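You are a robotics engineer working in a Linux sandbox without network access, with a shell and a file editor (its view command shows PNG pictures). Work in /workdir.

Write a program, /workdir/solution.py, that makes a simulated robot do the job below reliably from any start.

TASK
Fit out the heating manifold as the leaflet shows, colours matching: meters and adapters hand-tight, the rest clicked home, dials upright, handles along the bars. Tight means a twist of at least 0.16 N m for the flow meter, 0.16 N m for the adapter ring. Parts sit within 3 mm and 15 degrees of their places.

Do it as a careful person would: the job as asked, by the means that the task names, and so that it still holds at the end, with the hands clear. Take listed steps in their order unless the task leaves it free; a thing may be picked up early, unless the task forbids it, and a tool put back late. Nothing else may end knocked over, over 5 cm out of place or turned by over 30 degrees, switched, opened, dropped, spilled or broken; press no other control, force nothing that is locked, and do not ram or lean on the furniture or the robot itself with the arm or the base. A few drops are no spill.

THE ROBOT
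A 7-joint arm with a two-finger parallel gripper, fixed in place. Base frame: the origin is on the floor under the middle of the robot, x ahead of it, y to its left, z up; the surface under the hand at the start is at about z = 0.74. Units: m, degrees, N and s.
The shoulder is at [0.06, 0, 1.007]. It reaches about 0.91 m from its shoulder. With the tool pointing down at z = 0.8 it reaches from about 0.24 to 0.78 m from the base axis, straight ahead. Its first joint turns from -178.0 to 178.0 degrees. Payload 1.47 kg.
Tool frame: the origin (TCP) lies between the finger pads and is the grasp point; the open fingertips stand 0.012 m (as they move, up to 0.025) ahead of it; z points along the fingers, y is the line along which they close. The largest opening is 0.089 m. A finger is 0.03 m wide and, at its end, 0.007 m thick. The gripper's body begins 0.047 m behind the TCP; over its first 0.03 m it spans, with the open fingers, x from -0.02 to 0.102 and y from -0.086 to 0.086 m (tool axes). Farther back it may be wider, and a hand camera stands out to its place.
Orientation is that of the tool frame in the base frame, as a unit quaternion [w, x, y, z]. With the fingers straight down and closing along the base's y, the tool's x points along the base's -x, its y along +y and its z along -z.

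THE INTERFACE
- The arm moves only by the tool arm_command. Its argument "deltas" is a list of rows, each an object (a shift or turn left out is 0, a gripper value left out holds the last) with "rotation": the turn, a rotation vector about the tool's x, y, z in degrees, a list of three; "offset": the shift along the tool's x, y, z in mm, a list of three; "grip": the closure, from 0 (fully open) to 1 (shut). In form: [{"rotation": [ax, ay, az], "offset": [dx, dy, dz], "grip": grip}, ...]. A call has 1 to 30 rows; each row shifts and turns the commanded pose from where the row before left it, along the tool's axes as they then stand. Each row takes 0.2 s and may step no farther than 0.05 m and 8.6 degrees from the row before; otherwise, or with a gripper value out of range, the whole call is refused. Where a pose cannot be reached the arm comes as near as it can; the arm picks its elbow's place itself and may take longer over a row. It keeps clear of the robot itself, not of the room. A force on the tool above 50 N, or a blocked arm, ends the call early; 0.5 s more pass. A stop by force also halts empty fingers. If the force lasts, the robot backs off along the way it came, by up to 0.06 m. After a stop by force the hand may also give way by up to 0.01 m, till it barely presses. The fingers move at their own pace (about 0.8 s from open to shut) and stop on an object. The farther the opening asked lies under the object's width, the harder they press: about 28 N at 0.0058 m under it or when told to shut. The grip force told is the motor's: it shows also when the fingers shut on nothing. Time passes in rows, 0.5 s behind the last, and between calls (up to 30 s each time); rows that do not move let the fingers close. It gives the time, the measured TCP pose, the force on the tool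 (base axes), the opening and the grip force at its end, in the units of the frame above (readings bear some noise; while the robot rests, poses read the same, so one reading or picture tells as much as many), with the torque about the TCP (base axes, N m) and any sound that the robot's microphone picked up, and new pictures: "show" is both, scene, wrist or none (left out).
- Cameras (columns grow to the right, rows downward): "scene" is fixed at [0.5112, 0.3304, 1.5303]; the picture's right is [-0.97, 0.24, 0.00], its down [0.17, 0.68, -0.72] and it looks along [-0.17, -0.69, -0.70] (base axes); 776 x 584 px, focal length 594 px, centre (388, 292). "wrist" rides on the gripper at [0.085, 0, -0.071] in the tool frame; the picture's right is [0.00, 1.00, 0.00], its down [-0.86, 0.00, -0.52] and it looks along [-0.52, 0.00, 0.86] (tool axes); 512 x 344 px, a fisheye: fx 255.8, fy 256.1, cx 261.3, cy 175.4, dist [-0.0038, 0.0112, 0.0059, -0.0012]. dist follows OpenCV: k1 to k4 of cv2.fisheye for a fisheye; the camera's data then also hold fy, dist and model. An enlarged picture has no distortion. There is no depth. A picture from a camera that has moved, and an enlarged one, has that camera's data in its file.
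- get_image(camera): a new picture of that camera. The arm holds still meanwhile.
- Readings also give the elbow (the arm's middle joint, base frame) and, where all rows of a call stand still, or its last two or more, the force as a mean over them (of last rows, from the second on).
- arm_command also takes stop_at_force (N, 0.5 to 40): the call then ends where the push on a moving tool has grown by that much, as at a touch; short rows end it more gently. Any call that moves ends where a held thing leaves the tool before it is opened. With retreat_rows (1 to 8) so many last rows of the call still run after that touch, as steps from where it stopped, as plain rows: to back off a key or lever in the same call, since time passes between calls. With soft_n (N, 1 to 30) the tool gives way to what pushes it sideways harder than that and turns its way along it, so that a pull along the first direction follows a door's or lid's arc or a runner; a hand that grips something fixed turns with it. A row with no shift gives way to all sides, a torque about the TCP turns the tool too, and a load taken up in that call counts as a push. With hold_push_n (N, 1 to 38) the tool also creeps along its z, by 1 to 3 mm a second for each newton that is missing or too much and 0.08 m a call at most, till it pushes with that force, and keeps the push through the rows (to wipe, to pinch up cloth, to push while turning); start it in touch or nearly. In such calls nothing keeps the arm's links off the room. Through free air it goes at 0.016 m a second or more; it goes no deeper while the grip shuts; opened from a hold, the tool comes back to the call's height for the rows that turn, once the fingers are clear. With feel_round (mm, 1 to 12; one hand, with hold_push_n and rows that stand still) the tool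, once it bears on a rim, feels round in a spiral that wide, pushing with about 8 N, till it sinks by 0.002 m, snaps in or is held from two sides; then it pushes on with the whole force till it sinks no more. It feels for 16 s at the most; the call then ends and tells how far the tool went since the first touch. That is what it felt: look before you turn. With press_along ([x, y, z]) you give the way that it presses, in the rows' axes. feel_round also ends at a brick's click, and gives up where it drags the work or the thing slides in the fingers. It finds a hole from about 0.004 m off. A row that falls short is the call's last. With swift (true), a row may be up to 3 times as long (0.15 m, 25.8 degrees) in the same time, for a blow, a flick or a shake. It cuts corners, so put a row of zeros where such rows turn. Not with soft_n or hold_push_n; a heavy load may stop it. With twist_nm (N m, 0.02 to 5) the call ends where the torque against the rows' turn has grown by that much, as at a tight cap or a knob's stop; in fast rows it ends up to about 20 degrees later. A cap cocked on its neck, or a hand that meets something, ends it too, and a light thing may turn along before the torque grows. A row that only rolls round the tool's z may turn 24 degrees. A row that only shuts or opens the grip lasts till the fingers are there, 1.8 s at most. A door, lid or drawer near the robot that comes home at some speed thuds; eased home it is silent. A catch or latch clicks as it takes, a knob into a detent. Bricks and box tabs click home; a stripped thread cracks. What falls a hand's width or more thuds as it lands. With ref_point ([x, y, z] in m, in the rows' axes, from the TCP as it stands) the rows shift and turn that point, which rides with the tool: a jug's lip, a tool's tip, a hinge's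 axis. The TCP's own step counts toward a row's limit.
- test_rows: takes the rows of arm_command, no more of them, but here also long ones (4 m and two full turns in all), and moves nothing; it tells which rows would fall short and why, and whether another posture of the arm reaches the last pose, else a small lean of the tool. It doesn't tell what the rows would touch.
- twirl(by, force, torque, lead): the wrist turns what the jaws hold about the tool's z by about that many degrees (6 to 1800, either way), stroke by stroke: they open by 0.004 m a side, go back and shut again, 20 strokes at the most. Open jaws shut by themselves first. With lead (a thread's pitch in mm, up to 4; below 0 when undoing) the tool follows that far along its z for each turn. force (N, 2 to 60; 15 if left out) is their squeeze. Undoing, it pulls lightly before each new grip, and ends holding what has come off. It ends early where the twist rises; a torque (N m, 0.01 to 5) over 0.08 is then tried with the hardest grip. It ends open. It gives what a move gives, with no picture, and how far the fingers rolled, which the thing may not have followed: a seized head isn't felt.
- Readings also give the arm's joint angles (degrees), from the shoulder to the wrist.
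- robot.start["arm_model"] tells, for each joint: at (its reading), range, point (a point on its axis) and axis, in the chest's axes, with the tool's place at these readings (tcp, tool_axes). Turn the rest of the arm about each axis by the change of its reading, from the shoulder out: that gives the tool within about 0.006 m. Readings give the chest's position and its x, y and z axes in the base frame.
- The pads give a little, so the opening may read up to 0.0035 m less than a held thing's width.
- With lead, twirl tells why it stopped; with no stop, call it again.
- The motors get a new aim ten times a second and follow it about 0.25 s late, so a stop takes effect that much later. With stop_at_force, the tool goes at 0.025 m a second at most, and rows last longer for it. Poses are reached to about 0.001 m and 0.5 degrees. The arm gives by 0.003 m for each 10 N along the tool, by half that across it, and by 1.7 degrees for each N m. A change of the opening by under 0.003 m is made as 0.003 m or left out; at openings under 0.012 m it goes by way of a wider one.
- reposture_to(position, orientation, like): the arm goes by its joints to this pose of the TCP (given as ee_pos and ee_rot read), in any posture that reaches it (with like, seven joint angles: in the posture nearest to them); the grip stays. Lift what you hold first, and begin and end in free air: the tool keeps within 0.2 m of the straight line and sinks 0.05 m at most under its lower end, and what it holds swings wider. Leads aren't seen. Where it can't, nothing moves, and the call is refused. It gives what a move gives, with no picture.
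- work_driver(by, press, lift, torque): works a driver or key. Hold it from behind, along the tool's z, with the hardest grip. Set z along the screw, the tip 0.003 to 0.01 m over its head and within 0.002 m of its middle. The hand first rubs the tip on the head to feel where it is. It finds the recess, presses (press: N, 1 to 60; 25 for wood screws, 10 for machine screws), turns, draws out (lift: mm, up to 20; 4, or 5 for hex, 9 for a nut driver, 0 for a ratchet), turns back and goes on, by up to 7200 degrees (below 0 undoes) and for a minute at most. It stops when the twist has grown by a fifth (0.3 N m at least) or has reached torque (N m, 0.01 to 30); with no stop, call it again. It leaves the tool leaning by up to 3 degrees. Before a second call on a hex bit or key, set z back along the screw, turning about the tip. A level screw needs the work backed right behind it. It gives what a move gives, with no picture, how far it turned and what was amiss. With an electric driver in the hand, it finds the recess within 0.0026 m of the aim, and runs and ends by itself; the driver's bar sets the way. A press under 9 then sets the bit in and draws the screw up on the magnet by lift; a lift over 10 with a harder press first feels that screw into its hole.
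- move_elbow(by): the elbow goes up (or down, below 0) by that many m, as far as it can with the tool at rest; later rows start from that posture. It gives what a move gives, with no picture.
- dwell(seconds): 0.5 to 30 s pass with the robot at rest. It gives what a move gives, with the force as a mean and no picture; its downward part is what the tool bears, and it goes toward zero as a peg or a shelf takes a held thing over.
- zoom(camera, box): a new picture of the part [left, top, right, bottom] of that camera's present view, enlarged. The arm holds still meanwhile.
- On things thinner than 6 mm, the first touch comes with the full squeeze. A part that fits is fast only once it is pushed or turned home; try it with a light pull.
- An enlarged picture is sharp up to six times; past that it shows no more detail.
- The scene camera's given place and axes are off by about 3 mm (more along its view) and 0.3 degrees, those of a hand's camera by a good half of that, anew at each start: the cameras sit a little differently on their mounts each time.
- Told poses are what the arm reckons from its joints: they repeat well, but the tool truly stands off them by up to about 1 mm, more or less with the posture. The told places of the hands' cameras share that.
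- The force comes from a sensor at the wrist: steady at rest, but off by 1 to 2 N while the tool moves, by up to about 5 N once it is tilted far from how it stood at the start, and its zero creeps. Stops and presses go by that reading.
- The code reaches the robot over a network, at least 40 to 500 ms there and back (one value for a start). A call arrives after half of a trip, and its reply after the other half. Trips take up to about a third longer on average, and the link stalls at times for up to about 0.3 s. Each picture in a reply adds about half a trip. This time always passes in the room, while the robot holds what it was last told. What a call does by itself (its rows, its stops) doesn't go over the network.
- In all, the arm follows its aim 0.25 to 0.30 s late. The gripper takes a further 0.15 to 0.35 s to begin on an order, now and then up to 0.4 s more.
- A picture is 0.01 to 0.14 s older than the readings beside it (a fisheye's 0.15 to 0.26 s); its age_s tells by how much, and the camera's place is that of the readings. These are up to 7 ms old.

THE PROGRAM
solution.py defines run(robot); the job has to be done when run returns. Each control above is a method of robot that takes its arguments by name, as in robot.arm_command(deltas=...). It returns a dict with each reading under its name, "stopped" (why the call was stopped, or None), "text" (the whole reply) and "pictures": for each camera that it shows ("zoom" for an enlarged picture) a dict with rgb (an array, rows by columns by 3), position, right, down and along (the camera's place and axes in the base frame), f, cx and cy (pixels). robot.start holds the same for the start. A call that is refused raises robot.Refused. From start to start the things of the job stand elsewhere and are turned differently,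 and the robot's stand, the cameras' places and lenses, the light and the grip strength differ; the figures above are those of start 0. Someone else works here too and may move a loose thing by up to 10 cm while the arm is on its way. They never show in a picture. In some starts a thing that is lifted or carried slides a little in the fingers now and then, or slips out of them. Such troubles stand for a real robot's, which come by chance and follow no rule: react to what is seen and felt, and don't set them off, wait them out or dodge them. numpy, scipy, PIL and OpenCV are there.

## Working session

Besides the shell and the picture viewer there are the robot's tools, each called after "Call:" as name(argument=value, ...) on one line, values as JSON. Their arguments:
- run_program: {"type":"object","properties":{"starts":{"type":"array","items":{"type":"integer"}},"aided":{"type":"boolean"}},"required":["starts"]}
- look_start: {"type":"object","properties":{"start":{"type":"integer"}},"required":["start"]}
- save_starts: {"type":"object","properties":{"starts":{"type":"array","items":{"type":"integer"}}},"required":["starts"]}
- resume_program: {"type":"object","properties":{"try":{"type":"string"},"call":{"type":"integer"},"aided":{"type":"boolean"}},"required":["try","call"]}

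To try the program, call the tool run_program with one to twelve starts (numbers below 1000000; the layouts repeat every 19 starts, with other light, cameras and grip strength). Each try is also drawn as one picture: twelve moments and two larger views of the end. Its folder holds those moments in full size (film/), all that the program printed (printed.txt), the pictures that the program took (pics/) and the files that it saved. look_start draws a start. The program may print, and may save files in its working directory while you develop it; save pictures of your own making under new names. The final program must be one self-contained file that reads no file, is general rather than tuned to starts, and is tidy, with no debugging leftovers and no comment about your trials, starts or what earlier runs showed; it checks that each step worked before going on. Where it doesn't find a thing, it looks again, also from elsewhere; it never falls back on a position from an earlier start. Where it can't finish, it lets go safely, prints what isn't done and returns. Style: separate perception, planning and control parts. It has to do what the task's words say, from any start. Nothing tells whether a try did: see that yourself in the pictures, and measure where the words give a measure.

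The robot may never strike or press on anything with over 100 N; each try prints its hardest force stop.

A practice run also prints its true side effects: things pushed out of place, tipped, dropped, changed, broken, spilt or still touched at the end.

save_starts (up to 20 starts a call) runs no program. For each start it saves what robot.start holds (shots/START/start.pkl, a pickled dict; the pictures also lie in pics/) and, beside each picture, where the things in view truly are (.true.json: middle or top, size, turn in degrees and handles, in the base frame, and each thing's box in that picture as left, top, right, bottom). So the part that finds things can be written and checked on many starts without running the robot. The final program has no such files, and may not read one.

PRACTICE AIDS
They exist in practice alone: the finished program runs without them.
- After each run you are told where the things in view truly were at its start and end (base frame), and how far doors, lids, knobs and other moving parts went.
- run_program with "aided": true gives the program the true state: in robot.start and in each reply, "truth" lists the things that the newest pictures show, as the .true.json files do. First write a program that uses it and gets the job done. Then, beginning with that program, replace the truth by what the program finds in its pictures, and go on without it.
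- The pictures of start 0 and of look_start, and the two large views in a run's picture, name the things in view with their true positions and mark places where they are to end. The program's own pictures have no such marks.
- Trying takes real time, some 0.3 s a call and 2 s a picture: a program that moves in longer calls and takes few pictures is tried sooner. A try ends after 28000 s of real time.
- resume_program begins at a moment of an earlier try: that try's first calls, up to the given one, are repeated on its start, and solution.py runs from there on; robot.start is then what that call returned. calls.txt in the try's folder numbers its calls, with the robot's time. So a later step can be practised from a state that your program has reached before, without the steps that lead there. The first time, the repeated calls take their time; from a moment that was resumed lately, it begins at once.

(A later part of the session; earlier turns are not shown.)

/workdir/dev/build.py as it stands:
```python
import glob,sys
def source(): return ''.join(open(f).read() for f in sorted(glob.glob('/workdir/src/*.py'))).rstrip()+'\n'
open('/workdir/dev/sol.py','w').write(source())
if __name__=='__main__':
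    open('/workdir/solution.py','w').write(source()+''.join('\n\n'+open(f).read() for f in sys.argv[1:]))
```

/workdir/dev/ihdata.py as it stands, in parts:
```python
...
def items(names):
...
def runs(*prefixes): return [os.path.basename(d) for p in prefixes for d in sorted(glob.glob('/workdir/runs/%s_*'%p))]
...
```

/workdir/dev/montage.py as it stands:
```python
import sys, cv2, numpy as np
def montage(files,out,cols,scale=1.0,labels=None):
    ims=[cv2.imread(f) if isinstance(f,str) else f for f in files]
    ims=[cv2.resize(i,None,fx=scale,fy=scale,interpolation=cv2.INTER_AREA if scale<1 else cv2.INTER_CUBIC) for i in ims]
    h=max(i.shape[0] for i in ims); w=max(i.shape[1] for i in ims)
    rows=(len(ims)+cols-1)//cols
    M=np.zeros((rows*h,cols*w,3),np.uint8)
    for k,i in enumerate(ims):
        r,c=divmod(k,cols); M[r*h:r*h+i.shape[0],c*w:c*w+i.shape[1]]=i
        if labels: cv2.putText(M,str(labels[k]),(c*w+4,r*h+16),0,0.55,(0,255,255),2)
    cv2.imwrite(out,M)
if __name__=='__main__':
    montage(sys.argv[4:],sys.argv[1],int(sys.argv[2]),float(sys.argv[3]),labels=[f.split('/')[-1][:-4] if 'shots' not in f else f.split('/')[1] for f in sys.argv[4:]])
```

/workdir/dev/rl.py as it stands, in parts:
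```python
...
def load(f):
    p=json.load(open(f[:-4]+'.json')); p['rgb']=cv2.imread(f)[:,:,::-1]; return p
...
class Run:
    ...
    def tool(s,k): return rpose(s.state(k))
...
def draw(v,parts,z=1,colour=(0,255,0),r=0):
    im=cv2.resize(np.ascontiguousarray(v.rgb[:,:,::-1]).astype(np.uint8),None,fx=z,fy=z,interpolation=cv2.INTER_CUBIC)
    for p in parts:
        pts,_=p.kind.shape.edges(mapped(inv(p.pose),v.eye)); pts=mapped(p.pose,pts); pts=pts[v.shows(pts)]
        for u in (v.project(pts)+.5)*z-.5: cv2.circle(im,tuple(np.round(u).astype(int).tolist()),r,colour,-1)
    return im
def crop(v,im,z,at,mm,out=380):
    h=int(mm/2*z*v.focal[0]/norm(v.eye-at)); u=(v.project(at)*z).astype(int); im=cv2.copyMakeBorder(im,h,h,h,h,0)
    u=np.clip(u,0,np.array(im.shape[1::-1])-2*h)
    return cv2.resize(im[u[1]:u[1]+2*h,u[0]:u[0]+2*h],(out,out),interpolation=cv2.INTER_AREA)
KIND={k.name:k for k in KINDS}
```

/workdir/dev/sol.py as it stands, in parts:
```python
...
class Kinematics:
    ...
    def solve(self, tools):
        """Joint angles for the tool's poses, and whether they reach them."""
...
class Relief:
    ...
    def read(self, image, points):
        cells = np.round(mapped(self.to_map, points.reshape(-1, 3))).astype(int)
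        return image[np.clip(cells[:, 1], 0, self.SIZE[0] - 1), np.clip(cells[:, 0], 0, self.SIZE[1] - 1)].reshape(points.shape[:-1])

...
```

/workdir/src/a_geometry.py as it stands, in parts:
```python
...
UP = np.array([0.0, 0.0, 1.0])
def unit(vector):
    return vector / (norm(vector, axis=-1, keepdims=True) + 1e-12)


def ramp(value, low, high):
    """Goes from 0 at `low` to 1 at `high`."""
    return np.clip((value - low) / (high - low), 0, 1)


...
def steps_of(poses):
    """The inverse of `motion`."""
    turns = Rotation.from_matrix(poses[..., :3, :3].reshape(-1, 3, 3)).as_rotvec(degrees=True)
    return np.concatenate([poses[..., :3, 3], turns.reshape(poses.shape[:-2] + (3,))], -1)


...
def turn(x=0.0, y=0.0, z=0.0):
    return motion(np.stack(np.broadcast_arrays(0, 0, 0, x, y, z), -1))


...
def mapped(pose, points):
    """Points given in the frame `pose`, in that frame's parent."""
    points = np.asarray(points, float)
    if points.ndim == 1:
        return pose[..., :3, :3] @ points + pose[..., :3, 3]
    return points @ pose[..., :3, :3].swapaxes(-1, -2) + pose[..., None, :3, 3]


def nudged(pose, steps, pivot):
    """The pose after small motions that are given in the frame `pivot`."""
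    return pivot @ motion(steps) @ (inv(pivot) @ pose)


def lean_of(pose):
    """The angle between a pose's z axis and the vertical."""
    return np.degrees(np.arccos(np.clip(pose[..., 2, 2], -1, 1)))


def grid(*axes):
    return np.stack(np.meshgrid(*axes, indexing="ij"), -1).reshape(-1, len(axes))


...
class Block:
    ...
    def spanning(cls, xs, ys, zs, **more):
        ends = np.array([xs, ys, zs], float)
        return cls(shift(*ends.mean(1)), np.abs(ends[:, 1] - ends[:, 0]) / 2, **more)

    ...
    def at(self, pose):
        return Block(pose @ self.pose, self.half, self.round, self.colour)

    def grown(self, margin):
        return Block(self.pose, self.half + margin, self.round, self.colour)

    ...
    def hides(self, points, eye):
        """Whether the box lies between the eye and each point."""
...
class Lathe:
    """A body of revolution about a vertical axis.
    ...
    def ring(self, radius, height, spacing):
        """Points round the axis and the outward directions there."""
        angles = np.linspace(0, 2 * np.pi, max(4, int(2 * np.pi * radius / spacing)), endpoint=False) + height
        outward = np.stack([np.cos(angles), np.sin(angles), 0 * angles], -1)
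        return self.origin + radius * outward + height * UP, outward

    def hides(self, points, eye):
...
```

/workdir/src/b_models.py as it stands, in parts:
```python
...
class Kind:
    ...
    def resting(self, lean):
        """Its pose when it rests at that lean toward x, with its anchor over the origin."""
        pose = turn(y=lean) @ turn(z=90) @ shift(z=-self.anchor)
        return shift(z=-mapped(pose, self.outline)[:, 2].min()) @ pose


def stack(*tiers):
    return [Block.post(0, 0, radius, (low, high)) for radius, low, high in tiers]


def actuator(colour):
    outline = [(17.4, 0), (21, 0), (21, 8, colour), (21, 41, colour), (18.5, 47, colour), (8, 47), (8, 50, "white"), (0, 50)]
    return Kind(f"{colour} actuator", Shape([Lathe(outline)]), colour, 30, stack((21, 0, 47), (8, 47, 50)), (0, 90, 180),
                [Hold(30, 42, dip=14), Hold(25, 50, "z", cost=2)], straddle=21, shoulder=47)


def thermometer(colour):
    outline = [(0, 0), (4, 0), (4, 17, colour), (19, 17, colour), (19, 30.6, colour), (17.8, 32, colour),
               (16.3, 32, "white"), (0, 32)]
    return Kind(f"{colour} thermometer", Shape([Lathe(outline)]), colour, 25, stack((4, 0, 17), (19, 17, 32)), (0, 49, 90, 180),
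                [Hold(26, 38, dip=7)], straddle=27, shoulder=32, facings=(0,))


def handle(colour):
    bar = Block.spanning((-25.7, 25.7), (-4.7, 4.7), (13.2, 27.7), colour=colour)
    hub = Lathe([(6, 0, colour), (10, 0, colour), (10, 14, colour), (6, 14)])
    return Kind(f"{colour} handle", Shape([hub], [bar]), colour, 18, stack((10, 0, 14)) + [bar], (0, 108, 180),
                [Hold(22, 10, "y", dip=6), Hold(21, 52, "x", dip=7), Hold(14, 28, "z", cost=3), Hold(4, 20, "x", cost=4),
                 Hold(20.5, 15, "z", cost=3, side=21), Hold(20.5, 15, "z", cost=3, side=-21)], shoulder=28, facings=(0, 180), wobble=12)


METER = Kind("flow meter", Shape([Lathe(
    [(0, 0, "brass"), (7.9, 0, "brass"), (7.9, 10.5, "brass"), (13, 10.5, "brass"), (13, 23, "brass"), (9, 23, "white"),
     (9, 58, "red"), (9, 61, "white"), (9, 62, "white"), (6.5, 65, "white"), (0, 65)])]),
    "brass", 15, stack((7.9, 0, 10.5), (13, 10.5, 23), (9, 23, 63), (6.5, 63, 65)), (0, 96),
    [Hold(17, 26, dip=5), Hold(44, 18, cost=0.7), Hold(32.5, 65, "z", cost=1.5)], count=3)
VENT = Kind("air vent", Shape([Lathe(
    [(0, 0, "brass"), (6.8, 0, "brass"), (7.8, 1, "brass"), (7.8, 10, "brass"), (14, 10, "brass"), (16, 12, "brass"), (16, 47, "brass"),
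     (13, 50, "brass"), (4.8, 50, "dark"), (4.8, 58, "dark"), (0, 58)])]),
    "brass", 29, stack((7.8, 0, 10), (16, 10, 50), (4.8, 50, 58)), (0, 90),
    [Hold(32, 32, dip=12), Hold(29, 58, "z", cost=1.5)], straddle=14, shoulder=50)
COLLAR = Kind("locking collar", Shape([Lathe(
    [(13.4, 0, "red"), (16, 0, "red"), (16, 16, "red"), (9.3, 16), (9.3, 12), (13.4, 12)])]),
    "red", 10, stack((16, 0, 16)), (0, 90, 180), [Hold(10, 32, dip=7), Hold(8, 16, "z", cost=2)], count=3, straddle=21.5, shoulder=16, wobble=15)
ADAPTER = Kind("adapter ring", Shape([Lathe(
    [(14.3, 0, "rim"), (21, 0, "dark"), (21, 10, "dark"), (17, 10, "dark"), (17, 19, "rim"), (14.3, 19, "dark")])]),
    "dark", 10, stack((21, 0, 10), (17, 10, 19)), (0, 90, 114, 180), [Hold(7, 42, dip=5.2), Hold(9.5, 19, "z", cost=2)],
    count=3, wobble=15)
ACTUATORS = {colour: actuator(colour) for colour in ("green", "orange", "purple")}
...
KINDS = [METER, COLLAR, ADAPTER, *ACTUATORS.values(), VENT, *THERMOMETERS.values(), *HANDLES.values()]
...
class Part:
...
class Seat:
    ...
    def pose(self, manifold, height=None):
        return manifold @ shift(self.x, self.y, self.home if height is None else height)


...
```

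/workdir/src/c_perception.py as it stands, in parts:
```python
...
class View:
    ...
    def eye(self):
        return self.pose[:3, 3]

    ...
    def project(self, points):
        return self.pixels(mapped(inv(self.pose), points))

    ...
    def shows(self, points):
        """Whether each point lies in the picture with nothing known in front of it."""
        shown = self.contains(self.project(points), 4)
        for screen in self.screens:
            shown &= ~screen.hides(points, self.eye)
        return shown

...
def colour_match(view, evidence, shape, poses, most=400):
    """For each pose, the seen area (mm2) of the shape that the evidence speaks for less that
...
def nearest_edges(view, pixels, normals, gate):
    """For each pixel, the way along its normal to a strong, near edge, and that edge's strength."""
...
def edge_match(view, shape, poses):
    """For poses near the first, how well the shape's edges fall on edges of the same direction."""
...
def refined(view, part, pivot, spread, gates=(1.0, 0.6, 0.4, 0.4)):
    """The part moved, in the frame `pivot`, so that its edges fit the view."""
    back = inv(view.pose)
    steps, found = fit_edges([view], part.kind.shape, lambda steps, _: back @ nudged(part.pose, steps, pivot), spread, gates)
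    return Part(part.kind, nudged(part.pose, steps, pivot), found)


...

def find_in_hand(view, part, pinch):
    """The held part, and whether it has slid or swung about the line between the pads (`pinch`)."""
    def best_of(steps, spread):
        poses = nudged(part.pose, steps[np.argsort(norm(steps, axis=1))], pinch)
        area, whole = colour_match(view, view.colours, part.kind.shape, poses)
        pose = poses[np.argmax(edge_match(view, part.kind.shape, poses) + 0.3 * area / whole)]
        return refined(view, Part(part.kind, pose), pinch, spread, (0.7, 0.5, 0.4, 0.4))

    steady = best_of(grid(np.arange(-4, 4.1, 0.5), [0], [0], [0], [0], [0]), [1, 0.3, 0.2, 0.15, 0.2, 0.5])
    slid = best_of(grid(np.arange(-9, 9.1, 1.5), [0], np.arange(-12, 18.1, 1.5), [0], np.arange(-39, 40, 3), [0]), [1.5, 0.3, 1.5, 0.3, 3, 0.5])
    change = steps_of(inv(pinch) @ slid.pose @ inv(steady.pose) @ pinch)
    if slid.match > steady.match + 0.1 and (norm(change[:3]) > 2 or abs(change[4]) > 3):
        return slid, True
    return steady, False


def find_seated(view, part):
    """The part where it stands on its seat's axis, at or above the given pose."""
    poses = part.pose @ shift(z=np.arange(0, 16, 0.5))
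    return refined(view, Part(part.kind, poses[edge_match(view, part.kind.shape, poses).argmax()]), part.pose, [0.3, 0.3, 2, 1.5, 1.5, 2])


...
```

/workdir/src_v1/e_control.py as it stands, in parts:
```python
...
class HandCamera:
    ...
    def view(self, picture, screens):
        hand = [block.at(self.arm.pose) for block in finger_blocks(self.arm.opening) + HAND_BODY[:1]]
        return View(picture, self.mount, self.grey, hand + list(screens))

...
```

View /workdir/view/m.png

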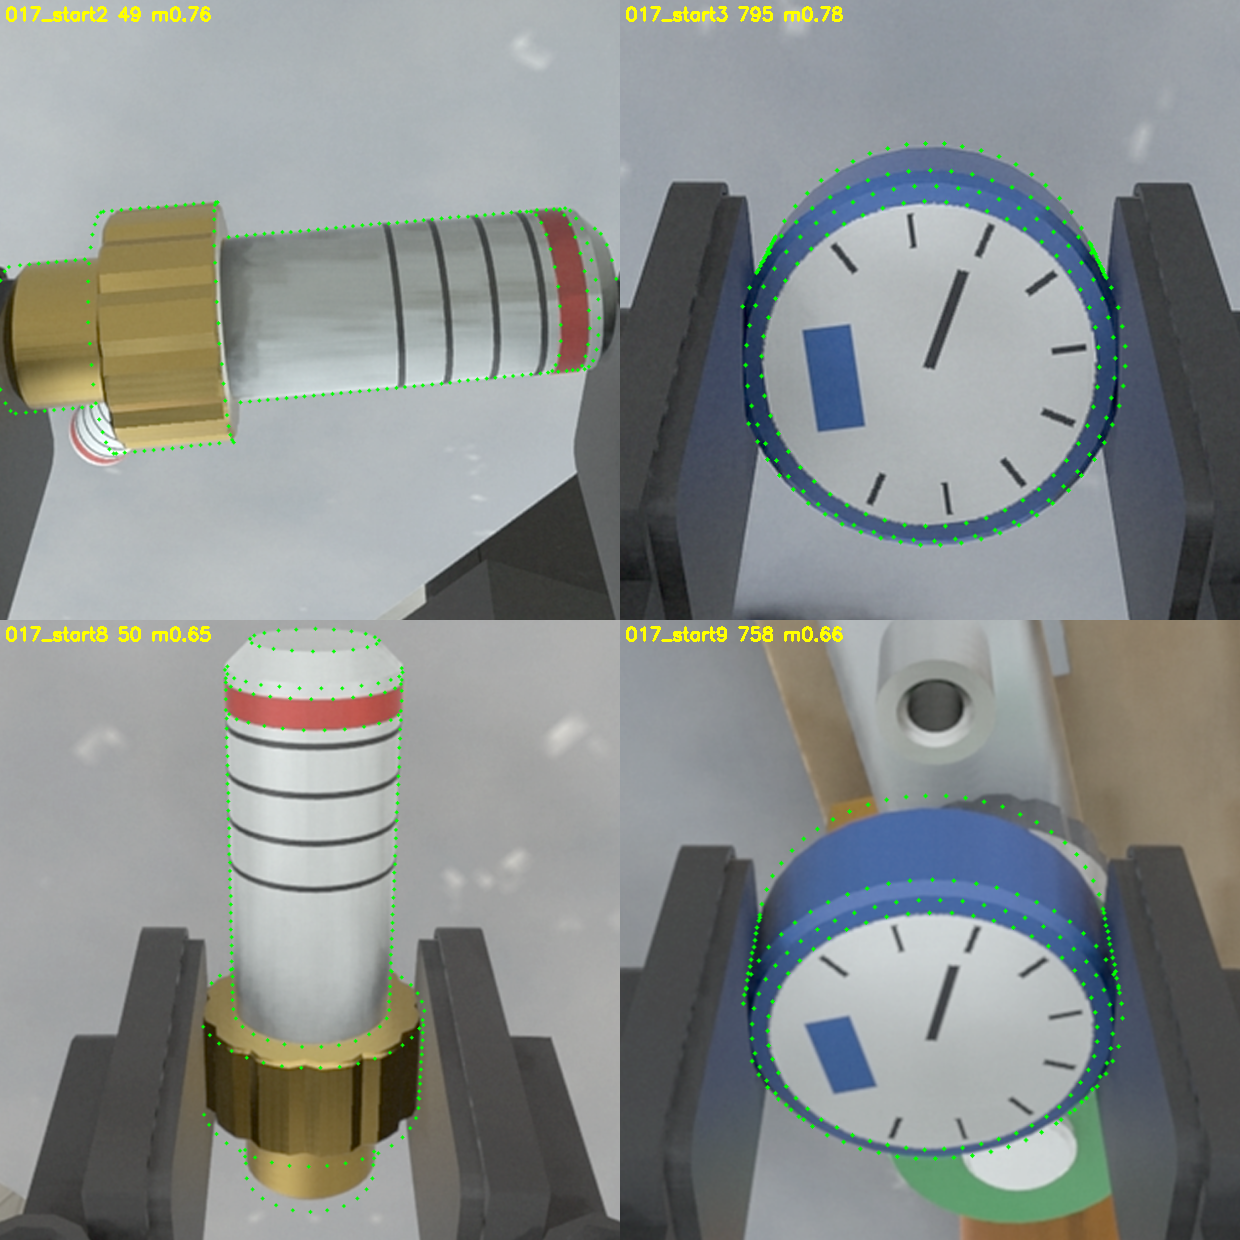

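```bash
cd /workdir/dev && cat > t_fit.py <<'EOF'
# joint refit of lathe outlines
from ihdata import *
import copy
def fit(word,outline,rounds=4):
    rows=[r for r in items(runs('017')) if r[6] and word in r[3].kind.name]
    rows=[r for r in rows if norm(np.array(r[6]['centre'])*1000-r[3].middle)<1.6 and abs(r[6]['tilt']-lean_of(r[3].pose))<1.5][:40]
    views=[r[0].view(r[2]) for r in rows]
    c0=np.array([o[:2] for o in outline],float); c=c0.copy(); n=len(c)
    poses=[r[3].pose.copy() for r in rows]; acc=[np.zeros(6) for r in rows]
    sp=np.array([.5,.4,.35,.3,.5,.5])
    for it,gate in enumerate((1.0,0.8,0.6,0.5,0.4,0.4)):
        lat=Lathe([tuple(x) for x in c]); H=np.diag(np.full(2*n,1/1.5**2)); g=-(c-c0).ravel()/1.5**2; back=[]; cnt=np.zeros(n); fnd=np.zeros(n)
        for r,v,a in zip(rows,views,acc):
            pinch=r[5]; P=nudged(r[3].pose,a,pinch); eye=mapped(inv(P),v.eye)
            pts=[];dirs=[];dr=[];idx=[]
            for i,(rad,h) in enumerate(c):
                if c0[i,0]>0:
                    p,o=lat.ring(rad,h,1.5); pts.append(p); dirs.append(np.cross(UP,o)); dr.append(o); idx.append(np.full(len(p),i))
                j=(i+1)%n; tw=eye*[1,1,0]
                if c0[i,0]==c0[j,0]>0 and c0[j,1]-c0[i,1]>2.5 and norm(tw)>1.5*rad:
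                    sw=np.degrees(np.arccos(rad/norm(tw))); hs=np.arange(h+1,c[j,1]-.5,1.)
                    for s in(-sw,sw):
                        o=mapped(turn(z=s),unit(tw)); pts.append(rad*o+hs[:,None]*UP); dirs.append(np.tile(UP,(len(hs),1))); dr.append(np.tile(o,(len(hs),1))); idx.append(np.full(len(hs),i))
            pts,dirs,dr,idx=map(np.concatenate,(pts,dirs,dr,idx))
            ok=~lat.hides(pts,eye)&v.shows(mapped(P,pts)); pts,dirs,dr,idx=pts[ok],dirs[ok],dr[ok],idx[ok]
            px=v.project(mapped(P,pts)); nm=unit(v.project(mapped(P,pts+.05*dirs))-px)[:,::-1]*[1,-1]
            sc=v.focal[0]/norm(P[:3,3]-v.eye); miss,st=nearest_edges(v,px,nm,max(1,gate*sc))
            d=lambda Q,q:((v.project(mapped(Q,q))-px)*nm).sum(1)/.01
            A=np.array([d(nudged(r[3].pose,a+.01*e,pinch),pts) for e in np.eye(6)]).T
            B=np.zeros((len(pts),2*n)); B[np.arange(len(pts)),2*idx]=d(P,pts+.01*dr); B[np.arange(len(pts)),2*idx+1]=d(P,pts+.01*UP)
            no=.15*sc; A/=no;B/=no;miss=miss/no
            w=.1*ramp(st,.02,.12)/(1+(miss*.4/gate)**2)
            np.add.at(cnt,idx,1); np.add.at(fnd,idx,(st>.04)&(abs(miss)<2))
            Haa=A.T*w@A+np.diag(sp**-2.); ga=A.T*w@miss-a/sp**2; Hab=A.T*w@B
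            H+=B.T*w@B-Hab.T@np.linalg.solve(Haa,Hab); g+=B.T*w@miss-Hab.T@np.linalg.solve(Haa,ga); back.append((Haa,ga,Hab))
        for i in range(n):
            j=(i+1)%n
            for ax in(0,1):
                if c0[i,ax]==c0[j,ax]:
                    u=np.zeros(2*n);u[2*i+ax]=1;u[2*j+ax]=-1;H+=1e4*np.outer(u,u);g-=1e4*u*(c[i,ax]-c[j,ax])
        s=np.linalg.solve(H,g); c+=s.reshape(-1,2)
        for a,(Haa,ga,Hab) in zip(acc,back): a+=np.linalg.solve(Haa,ga-Hab@s)
    sd=np.sqrt(np.diag(inv(H))).reshape(-1,2)
    print(word,len(rows),'mean pose corr',np.mean(acc,0),'sd',np.std(acc,0))
    for i in range(n):
        if c0[i,0]>0: print('  ',c0[i],'->',c[i],'sd',np.round(sd[i],2).tolist(),'found %.2f of %d'%(fnd[i]/max(cnt[i],1),cnt[i]))
fit('flow meter',[(0,0),(6.5,0),(7.6,1.2),(7.6,11.7),(12.8,11.7),(12.8,23),(9,23),(9,58),(9,61),(9,62),(6.5,65),(0,65)])
fit('thermometer',[(0,0),(4,0),(4,19),(19,19),(19,30.6),(17.8,32),(16.3,32),(0,32)])
for k in (VENT,COLLAR,ADAPTER,ACTUATORS['green']): fit(k.name.split()[-1],[tuple(x) for x in k.shape.lathes[0].corners])
EOF
python3 t_fit.py
```

```text
flow meter 40 mean pose corr [0.2 0.1 0.1 0.  0.1 0.1] sd [0.5 0.3 0.2 0.2 0.2 0.4]
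   [6.5 0. ] -> [ 6.4 -0.1] sd [0.1, 0.11] found 0.78 of 241
   [7.6 1.2] -> [7.9 1.3] sd [0.03, 0.09] found 0.84 of 889
   [ 7.6 11.7] -> [ 7.9 11.1] sd [0.03, 0.09] found 0.76 of 17
   [12.8 11.7] -> [12.6 11.1] sd [0.02, 0.09] found 0.81 of 1734
   [12.8 23. ] -> [12.6 22.8] sd [0.02, 0.08] found 0.77 of 1294
   [ 9. 23.] -> [ 8.9 22.8] sd [0.01, 0.08] found 0.87 of 3200
   [ 9. 58.] -> [ 9.  57.6] sd [0.01, 0.07] found 0.84 of 892
   [ 9. 61.] -> [ 9.  60.6] sd [0.01, 0.07] found 0.84 of 739
   [ 9. 62.] -> [ 9.  62.1] sd [0.02, 0.07] found 0.78 of 903
   [ 6.5 65. ] -> [ 6.5 64.7] sd [0.02, 0.07] found 0.75 of 817
thermometer 18 mean pose corr [ 0.  -0.1  0.   0.   0.  -0. ] sd [0.5 0.4 0.2 0.1 0.1 0. ]
   [4. 0.] -> [ 4.  -1.9] sd [0.16, 0.38] found 0.35 of 72
   [ 4. 19.] -> [ 4.  19.2] sd [0.16, 0.16] found 0.00 of 0
   [19. 19.] -> [18.9 19.2] sd [0.03, 0.16] found 0.92 of 956
   [19.  30.6] -> [18.9 30.6] sd [0.03, 0.15] found 0.83 of 930
   [17.8 32. ] -> [17.9 31.9] sd [0.03, 0.14] found 0.81 of 1350
   [16.3 32. ] -> [16.1 31.9] sd [0.03, 0.14] found 0.92 of 1206
vent 11 mean pose corr [ 0.2  0.1  0.1  0.  -0.1  0.1] sd [0.5 0.4 0.2 0.2 0.1 0.2]
   [6.8 0. ] -> [ 6.6 -0.4] sd [0.11, 0.26] found 0.73 of 60
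   [7.8 1. ] -> [8.  1.3] sd [0.06, 0.28] found 0.84 of 105
   [ 7.8 10. ] -> [ 8.  10.2] sd [0.07, 0.29] found 0.70 of 33
   [14. 10.] -> [13.7 10.2] sd [0.11, 0.29] found 0.54 of 101
   [16. 12.] -> [15.9 13.4] sd [0.03, 0.22] found 0.99 of 639
   [16. 47.] -> [15.9 45.9] sd [0.03, 0.18] found 0.91 of 540
   [13. 50.] -> [13.  48.9] sd [0.03, 0.17] found 0.99 of 457
   [ 4.8 50. ] -> [ 4.9 48.9] sd [0.02, 0.17] found 0.98 of 157
   [ 4.8 58. ] -> [ 4.9 57. ] sd [0.02, 0.18] found 0.87 of 180
collar 25 mean pose corr [-0.  -0.1 -0.   0.  -0.1  0. ] sd [0.2 0.4 0.2 0.  0.1 0. ]
   [13.4  0. ] -> [14.2  0.1] sd [0.07, 0.14] found 0.98 of 322
   [16.  0.] -> [16.4  0.1] sd [0.02, 0.14] found 0.98 of 1319
   [16. 16.] -> [16.4 15.7] sd [0.02, 0.12] found 0.84 of 1555
   [ 9.3 16. ] -> [ 9.3 15.7] sd [0.02, 0.12] found 0.93 of 975
   [ 9.3 12. ] -> [ 9.3 12.8] sd [0.02, 0.13] found 0.87 of 396
   [13.4 12. ] -> [14.2 12.8] sd [0.07, 0.13] found 0.00 of 0
ring 23 mean pose corr [ 0.  0.  0.  0. -0. -0.] sd [0.4 0.4 0.2 0.  0.1 0. ]
   [14.3  0. ] -> [14.3  0.6] sd [0.03, 0.15] found 0.71 of 404
   [21.  0.] -> [20.9  0.6] sd [0.03, 0.15] found 0.69 of 1110
   [21. 10.] -> [20.9  9.8] sd [0.03, 0.14] found 0.51 of 1234
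   [17. 10.] -> [16.9  9.8] sd [0.03, 0.14] found 0.75 of 1055
   [17. 19.] -> [16.9 18.7] sd [0.03, 0.12] found 0.95 of 1610
   [14.3 19. ] -> [14.3 18.7] sd [0.03, 0.12] found 0.94 of 1357
actuator 23 mean pose corr [0.  0.2 0.  0.  0.  0. ] sd [0.3 0.4 0.2 0.1 0.1 0. ]
   [17.4  0. ] -> [17.4 -0.2] sd [1.5, 0.16] found 0.00 of 0
   [21.  0.] -> [20.9 -0.2] sd [0.03, 0.16] found 0.90 of 1254
   [21.  8.] -> [20.9 10.7] sd [0.03, 0.14] found 0.97 of 2080
   [21. 41.] -> [20.9 41.4] sd [0.03, 0.12] found 0.69 of 1095
   [18.5 47. ] -> [18.5 46.5] sd [0.03, 0.11] found 0.94 of 1692
   [ 8. 47.] -> [ 7.9 46.5] sd [0.02, 0.11] found 0.86 of 448
   [ 8. 50.] -> [ 7.9 48.9] sd [0.02, 0.11] found 0.44 of 707
```

```bash
cd /workdir && python3 - <<'EOF'
import re
f='src/b_models.py'; s=open(f).read()
def rep(a,b):
    global s
    assert s.count(a)==1,(a,s.count(a)); s=s.replace(a,b)
rep('''[(17.4, 0), (21, 0), (21, 8, colour), (21, 41, colour), (18.5, 47, colour), (8, 47), (8, 50, "white"), (0, 50)]''',
    '''[(17.4, 0), (21, 0), (21, 10.9, colour), (21, 41.6, colour), (18.5, 46.7, colour), (8, 46.7), (8, 49.4, "white"), (0, 49.4)]''')
rep('''(4, 17, colour), (19, 17, colour), (19, 30.6, colour), (17.8, 32, colour),
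               (16.3, 32, "white")''','''(4, 19.2, colour), (19, 19.2, colour), (19, 30.6, colour), (17.9, 32, colour),
               (16.2, 32, "white")''')
rep('stack((4, 0, 17), (19, 17, 32))','stack((4, 0, 19), (19, 19, 32))')
rep('''Block.spanning((-25.7, 25.7), (-4.7, 4.7), (13.2, 27.7), colour=colour)''','''Block.spanning((-25.2, 25.2), (-4.7, 4.7), (13.7, 27.2), colour=colour)''')
rep('stack((10, 0, 14)) + [bar]','stack((10, 0, 14)) + [bar.grown(0.6)]')
rep('''[(0, 0, "brass"), (7.9, 0, "brass"), (7.9, 10.5, "brass"), (13, 10.5, "brass"), (13, 23, "brass"), (9, 23, "white"),
     (9, 58, "red"), (9, 61, "white"), (9, 62, "white"), (6.5, 65, "white"), (0, 65)]''',
'''[(0, 0, "brass"), (6.4, 0, "brass"), (7.9, 1.4, "brass"), (7.9, 11.2, "brass"), (12.6, 11.2, "brass"), (12.6, 23, "brass"),
     (9, 23, "white"), (9, 57.8, "red"), (9, 60.8, "white"), (9, 62.2, "white"), (6.5, 64.9, "white"), (0, 64.9)]''')
rep('stack((7.9, 0, 10.5), (13, 10.5, 23), (9, 23, 63)','stack((7.9, 0, 11), (13, 11, 23), (9, 23, 63)')
rep('''[(0, 0, "brass"), (6.8, 0, "brass"), (7.8, 1, "brass"), (7.8, 10, "brass"), (14, 10, "brass"), (16, 12, "brass"), (16, 47, "brass"),
     (13, 50, "brass"), (4.8, 50, "dark"), (4.8, 58, "dark"), (0, 58)]''',
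'''[(0, 0, "brass"), (6.6, 0, "brass"), (8, 1.5, "brass"), (8, 10.6, "brass"), (13.5, 10.6, "brass"), (16, 13.7, "brass"),
     (16, 46.2, "brass"), (13, 49.2, "brass"), (5, 49.2, "dark"), (5, 57.3, "dark"), (0, 57.3)]''')
rep('''[(13.4, 0, "red"), (16, 0, "red"), (16, 16, "red"), (9.3, 16), (9.3, 12), (13.4, 12)]''','''[(14.2, 0, "red"), (16.4, 0, "red"), (16.4, 15.8, "red"), (9.3, 15.8), (9.3, 12.9), (14.2, 12.9)]''')
rep('''[(14.3, 0, "rim"), (21, 0, "dark"), (21, 10, "dark"), (17, 10, "dark"), (17, 19, "rim"), (14.3, 19, "dark")]''','''[(14.3, 0.4, "rim"), (20.9, 0.4, "dark"), (20.9, 9.9, "dark"), (17, 9.9, "dark"), (17, 18.8, "rim"), (14.3, 18.8, "dark")]''')
open(f,'w').write(s)
EOF
python3 dev/build.py dev/trace.py; cd dev; python3 -c "
from rl import *
for k in KINDS: print(k.name,k.height,[ (l, np.round(mapped(k.resting(l),UP*k.height/2)[2],1)) for l in k.rests])
"; python3 ihdata.py 015 2>&1 | head -20; cat > t_slid.py <<'EOF'
from ihdata import *
import collections
D=collections.defaultdict(list)
for R,name,k,p,q,pinch,t in items(runs('017')):
    if not t or norm(np.array(t['centre'])*1000-p.middle)>1.9 or abs(t['tilt']-lean_of(p.pose))>2.5: continue
    r,slid=find_in_hand(R.view(k),p,pinch); Rt=R.tool(k)[:3,:3]
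    e=(r.middle-np.array(t['centre'])*1000)@Rt; e0=(p.middle-np.array(t['centre'])*1000)@Rt
    key=(p.kind.name.split()[-1],'up' if Rt[2,2]<-0.995 and lean_of(p.pose)<10 else 'tilt')
    D[key].append(np.r_[e,r.match,slid,e0])
    if slid: print(name,k,key,steps_of(inv(pinch)@r.pose@inv(p.pose)@pinch),'%.2f'%r.match)
for key,v in sorted(D.items()):
    v=np.array(v); print(key,len(v),'err',v[:,:3].mean(0),v[:,:3].std(0),'prior',v[:,5:].mean(0),v[:,5:].std(0),'match %.2f min %.2f'%(v[:,3].mean(),v[:,3].min()),'slid',v[:,4].sum())
EOF
time python3 t_slid.py
```

```text
flow meter 65.0 [(0, np.float64(32.5)), (96, np.float64(12.0))]
locking collar 16.0 [(0, np.float64(8.0)), (90, np.float64(16.0)), (180, np.float64(8.0))]
adapter ring 19.0 [(0, np.float64(9.5)), (90, np.float64(20.9)), (114, np.float64(19.3)), (180, np.float64(9.5))]
green actuator 50.0 [(0, np.float64(25.0)), (90, np.float64(20.9)), (180, np.float64(25.0))]
orange actuator 50.0 [(0, np.float64(25.0)), (90, np.float64(20.9)), (180, np.float64(25.0))]
purple actuator 50.0 [(0, np.float64(25.0)), (90, np.float64(20.9)), (180, np.float64(25.0))]
air vent 58.0 [(0, np.float64(29.0)), (90, np.float64(16.0))]
red thermometer 32.0 [(0, np.float64(16.0)), (49, np.float64(13.5)), (90, np.float64(19.0)), (180, np.float64(16.0))]
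blue thermometer 32.0 [(0, np.float64(16.0)), (49, np.float64(13.5)), (90, np.float64(19.0)), (180, np.float64(16.0))]
red handle 27.799999999999997 [(0, np.float64(13.9)), (108, np.float64(9.4)), (180, np.float64(13.9))]
blue handle 27.799999999999997 [(0, np.float64(13.9)), (108, np.float64(9.4)), (180, np.float64(13.9))]
015_start1 151 ('collar', 'up') true-prior [  3.4   0.2 -11.2] tilt 0 (0) est-prior [  3.1   0.1 -10.4]
015_start1 293 ('vent', 'tilt') true-prior [ 5.4 -0.5 -2.2] tilt 90 (90) est-prior [ 1.7 -0.1  3.2]
015_start1 338 ('thermometer', 'up') true-prior [ 0.3  0.4 -3.8] tilt 4 (0) est-prior [-2.   0.3 -1.2]
015_start5 52 ('meter', 'tilt') true-prior [-0.1  0.2  3. ] tilt 2 (2) est-prior [-2.3  0.   4.5]
015_start5 70 ('collar', 'up') true-prior [-0.1 -0.7 -1.9] tilt 17 (1) est-prior [ 1.6 -0.6 -2.8]
015_start5 142 ('actuator', 'up') true-prior [-3.4  0.4  0.1] tilt 0 (0) est-prior [-2.8 -0.1  0.6]
015_start5 189 ('thermometer', 'up') true-prior [ 0.6 -0.5 -3.8] tilt 0 (0) est-prior [-3.4 -0.1  0.1]
015_start7 65 ('meter', 'tilt') true-prior [ 4.1 -0.3 -9.5] tilt 61 (96) est-prior [ 1.1  0.3 -5. ]
015_start7 88 ('meter', 'tilt') true-prior [-1.3  0.4  2.3] tilt 3 (1) est-prior [-0.2 -0.2  2.7]
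015_start7 245 ('thermometer', 'up') true-prior [ 2.5 -0.  -2.8] tilt 1 (0) est-prior [ 0.3  0.4 -1.5]
('actuator', 'up') 3 true-prior [-2.2  0.4 -0.3 -0.1] [2.2 0.1 0.4 0.1] est-prior [-2.8 -0.   0.6  0. ] [2.  0.3 0.2 0.8]
('collar', 'tilt') 1 true-prior [ 1.5 -0.   0.2 -0.4] [0. 0. 0. 0.] est-prior [ 1.8  0.4 -0.5  6.9] [0. 0. 0. 0.]
('collar', 'up') 4 true-prior [ 0.8  0.2 -2.  -0.1] [1.8 0.4 4.5 7.2] est-prior [ 1.8 -0.  -2.8  1.4] [1.2 0.3 4.  7.2]
('handle', 'tilt') 5 true-prior [ 0.1 -0.1 -0.7 -0.2] [0.7 0.3 0.6 0.4] est-prior [-1.   0.1  1.2  2.3] [0.9 0.2 0.9 2.9]
('handle', 'up') 2 true-prior [ 0.3  0.4 -0.1  0.4] [0.5 0.1 0.  0.5] est-prior [-0.3  0.3  1.3  3.4] [0.5 0.2 0.6 0.6]
('meter', 'tilt') 12 true-prior [-0.1  0.1 -0.2  0.1] [1.5 0.4 3.  9.8] est-prior [-0.2 -0.1  0.9 -0.4] [1.2 0.3 2.1 8.6]
('meter', 'up') 1 true-prior [-2.  -0.8 -0.5 -0.1] [0. 0. 0. 0.] est-prior [-1.7 -0.3  0.7  0.7] [0. 0. 0. 0.]
('ring', 'tilt') 1 true-prior [ 0.4 -0.   0.2  0.3] [0. 0. 0. 0.] est-prior [ 0.4 -0.1  1.8  0.3] [0. 0. 0. 0.]
('ring', 'up') 5 true-prior [ 1.  -0.2 -1.4 -0.2] [0.6 0.2 0.8 0.5] est-prior [ 0.4  0.2 -0.3  0.3] [0.8 0.3 0.7 0.3]
('thermometer', 'up') 4 true-prior [ 0.5 -0.3 -3.3  0.3] [0.9 0.4 1.4 1.6] est-prior [-1.3  0.1 -0.6  1.1] [1.5 0.2 1.  0.8]
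017_start2 885 ('handle', 'up') [-8.8  0.  15.4 -0.   6.3  0.1] 0.53
017_start3 858 ('handle', 'tilt') [-3.   0.1  6.  -0.   2.5  0. ] 0.64
017_start3 878 ('handle', 'up') [-2.9  0.1  3.1  0.  -0.8  0.1] 0.78
017_start4 152 ('meter', 'tilt') [-0.  -0.1  1.3  0.3 -1.7 -0.6] 0.77
017_start4 878 ('handle', 'up') [-2.1  0.2  3.2 -0.  -1.4  0.1] 0.83
017_start6 108 ('meter', 'tilt') [-1.4  0.3  2.7  0.1  1.9 -0.4] 0.86
017_start8 53 ('meter', 'tilt') [ 0.3 -0.1 -1.9 -0.  -1.2 -0.1] 0.88
017_start8 826 ('handle', 'tilt') [-0.8 -0.1  1.2  0.   4.4 -0.2] 0.54
017_start8 863 ('handle', 'up') [-3.7 -0.   7.8  0.   7.   0. ] 0.73
017_start8 935 ('handle', 'up') [-0.2  0.1  2.4 -0.   2.4  0.1] 0.76
('actuator', 'tilt') 6 err [0.1 0.  0.2] [0.5 0.4 0.3] prior [ 0.2  0.1 -0. ] [0.5 0.4 0.4] match 0.87 min 0.78 slid 0.0
('actuator', 'up') 18 err [0.2 0.1 0.3] [0.4 0.7 0.3] prior [ 0.3 -0.1  0.1] [0.5 0.4 0.3] match 0.84 min 0.76 slid 0.0
('collar', 'tilt') 5 err [0.2 0.1 0.4] [0.4 0.5 0.2] prior [ 0.4 -0.1  0.3] [0.5 0.2 0.3] match 0.93 min 0.88 slid 0.0
('collar', 'up') 20 err [ 0.1 -0.2  0. ] [0.7 0.6 0.3] prior [ 0.1  0.  -0. ] [0.6 0.5 0.3] match 0.91 min 0.81 slid 0.0
('handle', 'tilt') 10 err [-0.   0.1  0.4] [1.  0.5 1.5] prior [ 0.1  0.2 -0.2] [0.9 0.4 0.4] match 0.54 min 0.45 slid 2.0
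('handle', 'up') 15 err [-0.2  0.1  2.2] [2.3 0.4 4.1] prior [0.4 0.1 0.1] [0.6 0.4 0.4] match 0.68 min 0.53 slid 5.0
('meter', 'tilt') 27 err [0.2 0.1 0.2] [0.7 0.6 0.6] prior [ 0.1  0.  -0. ] [0.5 0.5 0.6] match 0.82 min 0.61 slid 3.0
('meter', 'up') 18 err [0.7 0.2 0.1] [0.6 0.6 0.3] prior [ 0.1  0.  -0. ] [0.6 0.6 0.4] match 0.90 min 0.83 slid 0.0
('ring', 'tilt') 4 err [ 0.2 -0.2 -0.2] [0.9 0.2 0.4] prior [-0.2 -0.1 -0.3] [0.9 0.2 0.3] match 0.74 min 0.70 slid 0.0
('ring', 'up') 20 err [0.2 0.  0.1] [0.6 0.6 0.3] prior [ 0.2 -0.  -0. ] [0.5 0.5 0.3] match 0.79 min 0.75 slid 0.0
('thermometer', 'tilt') 4 err [-0.3 -0.1  0. ] [0.6 0.5 0.3] prior [ 0.1 -0.1 -0.1] [0.7 0.6 0.3] match 0.91 min 0.82 slid 0.0
('thermometer', 'up') 14 err [ 0.4 -0.1  0.3] [0.6 0.4 0.3] prior [ 0.1 -0.   0.1] [0.7 0.5 0.3] match 0.91 min 0.83 slid 0.0
('vent', 'tilt') 7 err [-0.2  0.1  0.3] [0.4 0.6 0.4] prior [-0.7 -0.1  0.2] [0.2 0.4 0.4] match 0.94 min 0.84 slid 0.0
('vent', 'up') 4 err [ 0.3 -0.3  0.5] [0.4 0.5 0.4] prior [ 0.5 -0.3  0.3] [0.2 0.1 0.4] match 0.88 min 0.78 slid 0.0
real	1m23.465s
user	1m32.870s
sys	0m9.923s
```

```bash
cd /workdir/dev && cat > t_ih.py <<'EOF'
from rl import *
import sys
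ims=[]
for spec in sys.argv[1:]:
    name,k=spec.split(':'); k=int(k); R=Run(name)
    e=[e for e in R.L['events'] if e[0]=='inhand' and e[1]==k][0]
    v=R.view(k); kind=KIND[e[2]]
    p=Part(kind,e[3]); q,_=find_in_hand(v,p,e[5]); p=refined(v,p,e[5],[1,.3,.2,.15,.2,.5],(.7,.5,.4,.4))
    v.rgb=255*(v.rgb/255)**0.6
    for im,m in ((draw(v,[p],2,r=2),p.match),(draw(v,[q],2,(0,255,255),r=2),q.match)):
        ims.append(crop(v,im,2,p.middle,66,400)); cv2.putText(ims[-1],'%s m%.2f'%(spec,m),(5,20),0,.6,(0,255,255),2)
montage(ims,'/workdir/view/m.png',4)
EOF
python3 t_ih.py 017_start2:885 017_start3:858 017_start3:878 017_start4:878 017_start8:826 017_start6:108
```

```text
(no output)
```

View /workdir/view/m.png

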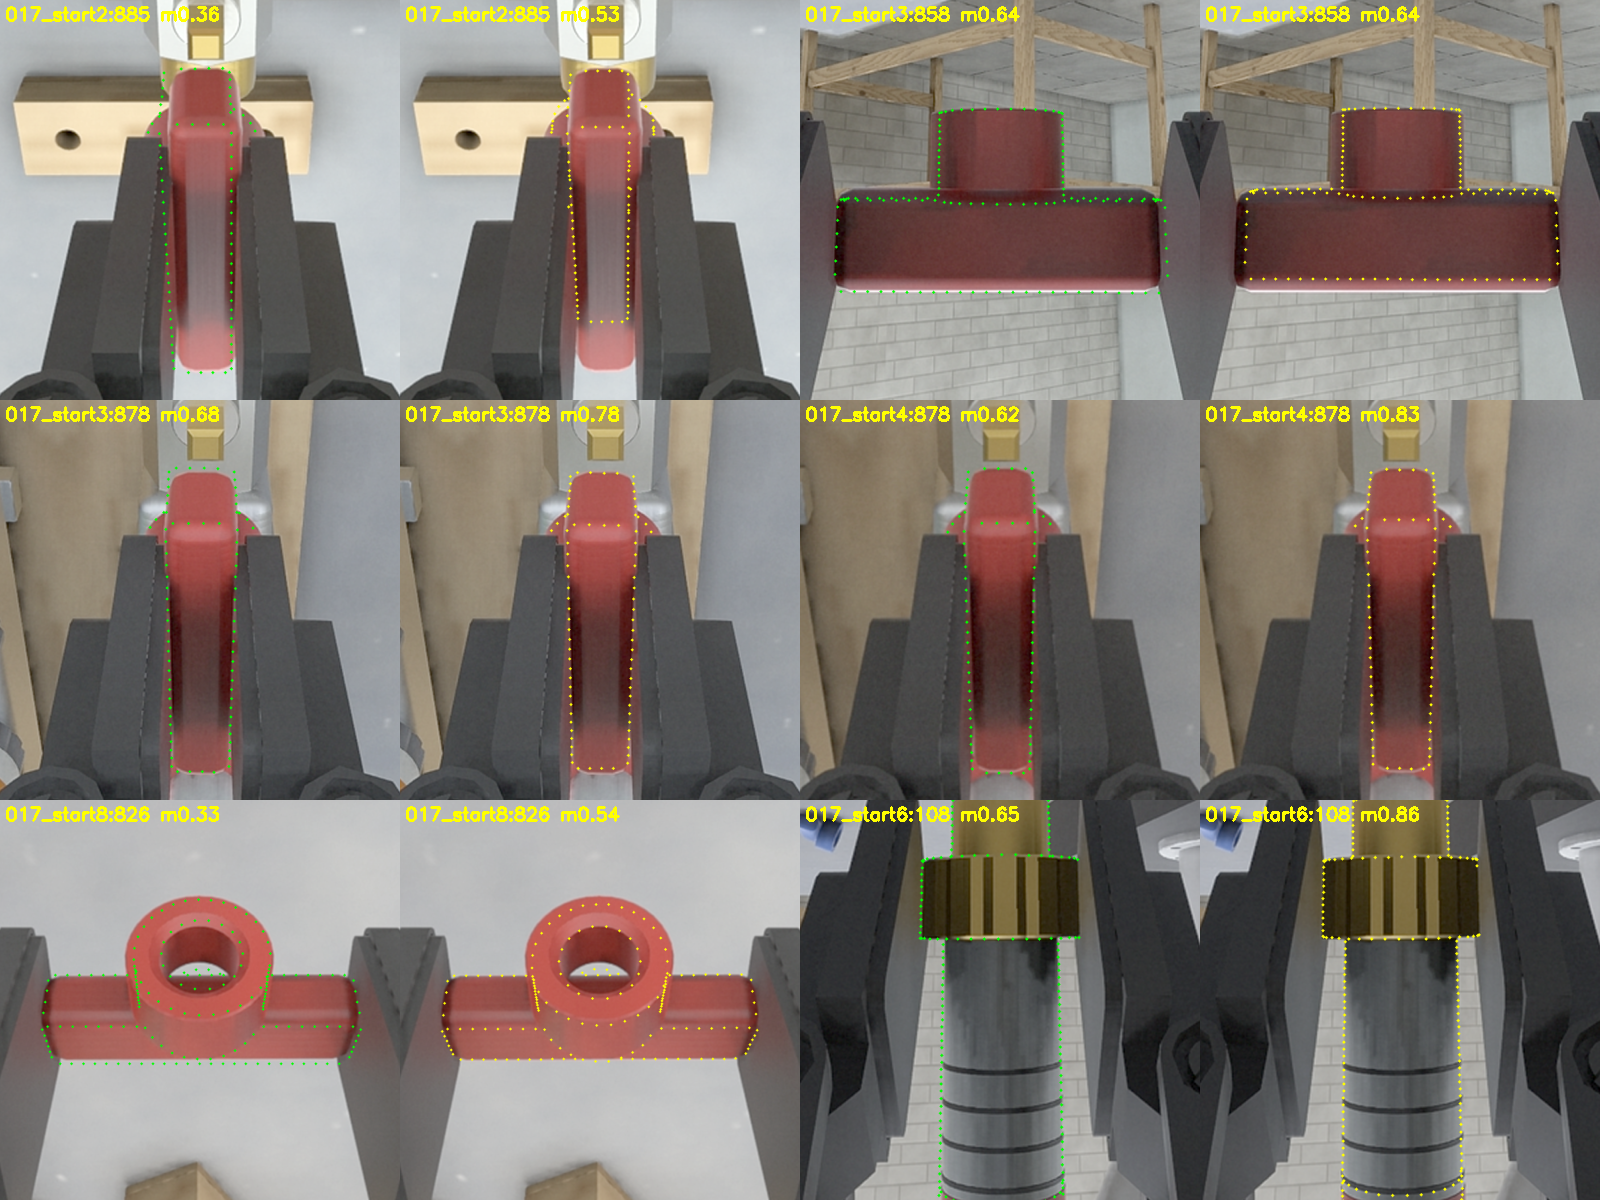

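```bash
cd /workdir && python3 - <<'EOF'
f='src/c_perception.py'; s=open(f).read()
a=s.index('def find_in_hand'); b=s.index('def find_seated')
s=s[:a]+'''def find_in_hand(view, part, pinch):
    """The held part, and whether it has slid or swung about the line between the pads (`pinch`)."""
    def best_of(start, steps, spread):
        poses = nudged(start.pose, steps[np.argsort(norm(steps, axis=1))], pinch)
        area, whole = colour_match(view, view.colours, part.kind.shape, poses)
        pose = poses[np.argmax(edge_match(view, part.kind.shape, poses) + 0.3 * area / whole)]
        return refined(view, Part(part.kind, pose), pinch, spread, (0.7, 0.5, 0.4, 0.4))

    steady = best_of(part, grid(np.arange(-4, 4.1, 0.5), np.arange(-1, 1.1, 0.5), [0], [0], [0], [0]), [1, 0.6, 0.2, 0.15, 0.2, 0.5])
    slid = best_of(steady, grid(np.arange(-9, 9.1, 1.5), [0], np.arange(-12, 15.1, 1.5), [0], np.arange(-39, 40, 3), [0]), [1.5, 0.6, 1.5, 0.3, 3, 0.5])
    before, after = (view.project(mapped(guess.pose, part.kind.extremes)) for guess in (steady, slid))
    way = norm(after - before, axis=1).max() * norm(part.middle - view.eye) / view.focal[0]
    return (slid, True) if way > 1.5 and slid.match > steady.match + 0.1 + 0.3 / way else (steady, False)


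'''+s[b:]
open(f,'w').write(s)
f='src/b_models.py'; s=open(f).read()
s=s.replace('''Lathe([(6, 0, colour), (10, 0, colour), (10, 14, colour), (6, 14)])''','''Lathe([(6, 1.4, colour), (7.4, 0, colour), (10.3, 0, colour), (10.3, 14, colour), (6, 14)])''')
open(f,'w').write(s)
EOF
python3 dev/build.py dev/trace.py; cd dev; cat > t_slid.py <<'EOF'
from ihdata import *
import collections
D=collections.defaultdict(list); Y=collections.defaultdict(list); S=collections.defaultdict(list); rng=np.random.default_rng(0)
for R,name,k,p,q,pinch,t in items(runs('017')[int(sys.argv[1])::2]):
    if not t or norm(np.array(t['centre'])*1000-p.middle)>1.9 or abs(t['tilt']-lean_of(p.pose))>2.5: continue
    v=R.view(k); r,slid=find_in_hand(v,p,pinch); Rt=R.tool(k)[:3,:3]
    key=(p.kind.name.split()[-1],'up' if Rt[2,2]<-0.995 and lean_of(p.pose)<10 else 'tilt')
    d=steps_of(inv(pinch)@r.pose@inv(p.pose)@pinch)
    D[key].append(np.r_[d[:3],r.match,slid]); Y[name].append(d[:2])
    if slid: print(name,k,key,d,'%.2f'%r.match)
    else:
        s=np.array([rng.uniform(-3,3),0,rng.uniform(0,8),0,rng.uniform(-20,20)*rng.integers(2),0])
        r2,sl=find_in_hand(v,Part(p.kind,nudged(r.pose,-s,pinch)),pinch)
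        e=steps_of(inv(pinch)@r2.pose@inv(r.pose)@pinch); S[key].append(np.r_[s[[0,2,4]],e[[0,2,4]],sl])
pickle.dump((dict(D),dict(Y),dict(S)),open('/tmp/slid%s.pkl'%sys.argv[1],'wb'))
EOF
cat > t_slid2.py <<'EOF'
import pickle,numpy as np,collections
np.set_printoptions(precision=1,suppress=True,linewidth=200)
M=[collections.defaultdict(list) for _ in range(3)]
for i in (0,1):
    for m,d in zip(M,pickle.load(open('/tmp/slid%d.pkl'%i,'rb'))):
        for k,v in d.items(): m[k]+=v
D,Y,S=M
for k,v in sorted(Y.items()): print(k,np.round(np.mean(v,0),2).tolist(),np.round(np.std(v,0),2).tolist())
for k,v in sorted(D.items()):
    v=np.array(v); s=np.array(S[k]); bad=(np.abs(s[:,3])>1.5)|(np.abs(s[:,5])>4)
    print(k,len(v),'m %.2f min %.2f'%(v[:,3].mean(),v[:,3].min()),'false',int(v[:,4].sum()),'| sim: found',int(s[:,6].sum()),'bad',bad.sum(),s[bad][:3].tolist().__class__ and np.round(s[bad][:3]).astype(int).tolist())
EOF
export OMP_NUM_THREADS=1 OPENBLAS_NUM_THREADS=1; (python3 t_slid.py 0 & python3 t_slid.py 1; wait); python3 t_slid2.py
```

```text
017_start2 [0.35, 0.38] [0.67, 0.56]
017_start3 [-0.01, -0.2] [0.69, 0.27]
017_start4 [0.15, 0.07] [0.61, 0.45]
017_start6 [0.15, -0.07] [0.54, 0.31]
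017_start8 [0.18, 0.05] [0.52, 0.25]
017_start9 [0.19, 0.1] [0.56, 0.39]
('actuator', 'tilt') 6 m 0.88 min 0.78 false 0 | sim: found 5 bad 0 []
('actuator', 'up') 18 m 0.84 min 0.76 false 0 | sim: found 14 bad 0 []
('collar', 'tilt') 5 m 0.93 min 0.88 false 0 | sim: found 3 bad 1 [[1, 3, 0, 2, -2, 0, 0]]
('collar', 'up') 20 m 0.91 min 0.82 false 0 | sim: found 14 bad 5 [[1, 3, 0, 3, -3, 0, 0], [0, 2, 0, 2, -2, 0, 0], [1, 3, 0, 3, -2, 0, 0]]
('handle', 'tilt') 10 m 0.57 min 0.52 false 0 | sim: found 5 bad 8 [[-2, 6, 17, 7, -6, -17, 0], [0, 2, 1, 2, -1, -1, 0], [-3, 4, 0, 3, -4, 0, 0]]
('handle', 'up') 15 m 0.71 min 0.61 false 0 | sim: found 6 bad 10 [[3, 1, 19, -1, -1, -19, 0], [-3, 6, 19, -3, 4, -2, 1], [1, 7, 16, -3, -7, -16, 0]]
('meter', 'tilt') 27 m 0.81 min 0.55 false 0 | sim: found 21 bad 10 [[1, 2, 0, 2, -2, 0, 0], [-3, 7, -19, 2, -2, 21, 1], [-1, 8, 19, 4, -3, 3, 1]]
('meter', 'up') 18 m 0.90 min 0.83 false 0 | sim: found 15 bad 2 [[0, 7, 11, 4, -7, -11, 0], [0, 7, 11, 3, -7, -11, 0]]
('ring', 'tilt') 4 m 0.76 min 0.73 false 0 | sim: found 4 bad 0 []
('ring', 'up') 20 m 0.79 min 0.74 false 0 | sim: found 12 bad 4 [[2, 3, 0, 2, -3, 0, 0], [2, 3, 0, 2, -3, 0, 0], [1, 3, 0, 2, -3, 0, 0]]
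('thermometer', 'tilt') 4 m 0.91 min 0.82 false 0 | sim: found 3 bad 1 [[-2, 6, 17, 5, -6, -17, 0]]
('thermometer', 'up') 14 m 0.91 min 0.81 false 0 | sim: found 12 bad 3 [[1, 7, -10, 0, 0, 5, 1], [-1, 7, 0, -4, 4, -2, 1], [0, 6, 0, 5, -6, 0, 0]]
('vent', 'tilt') 7 m 0.94 min 0.83 false 0 | sim: found 6 bad 0 []
('vent', 'up') 4 m 0.88 min 0.81 false 0 | sim: found 4 bad 0 []
```

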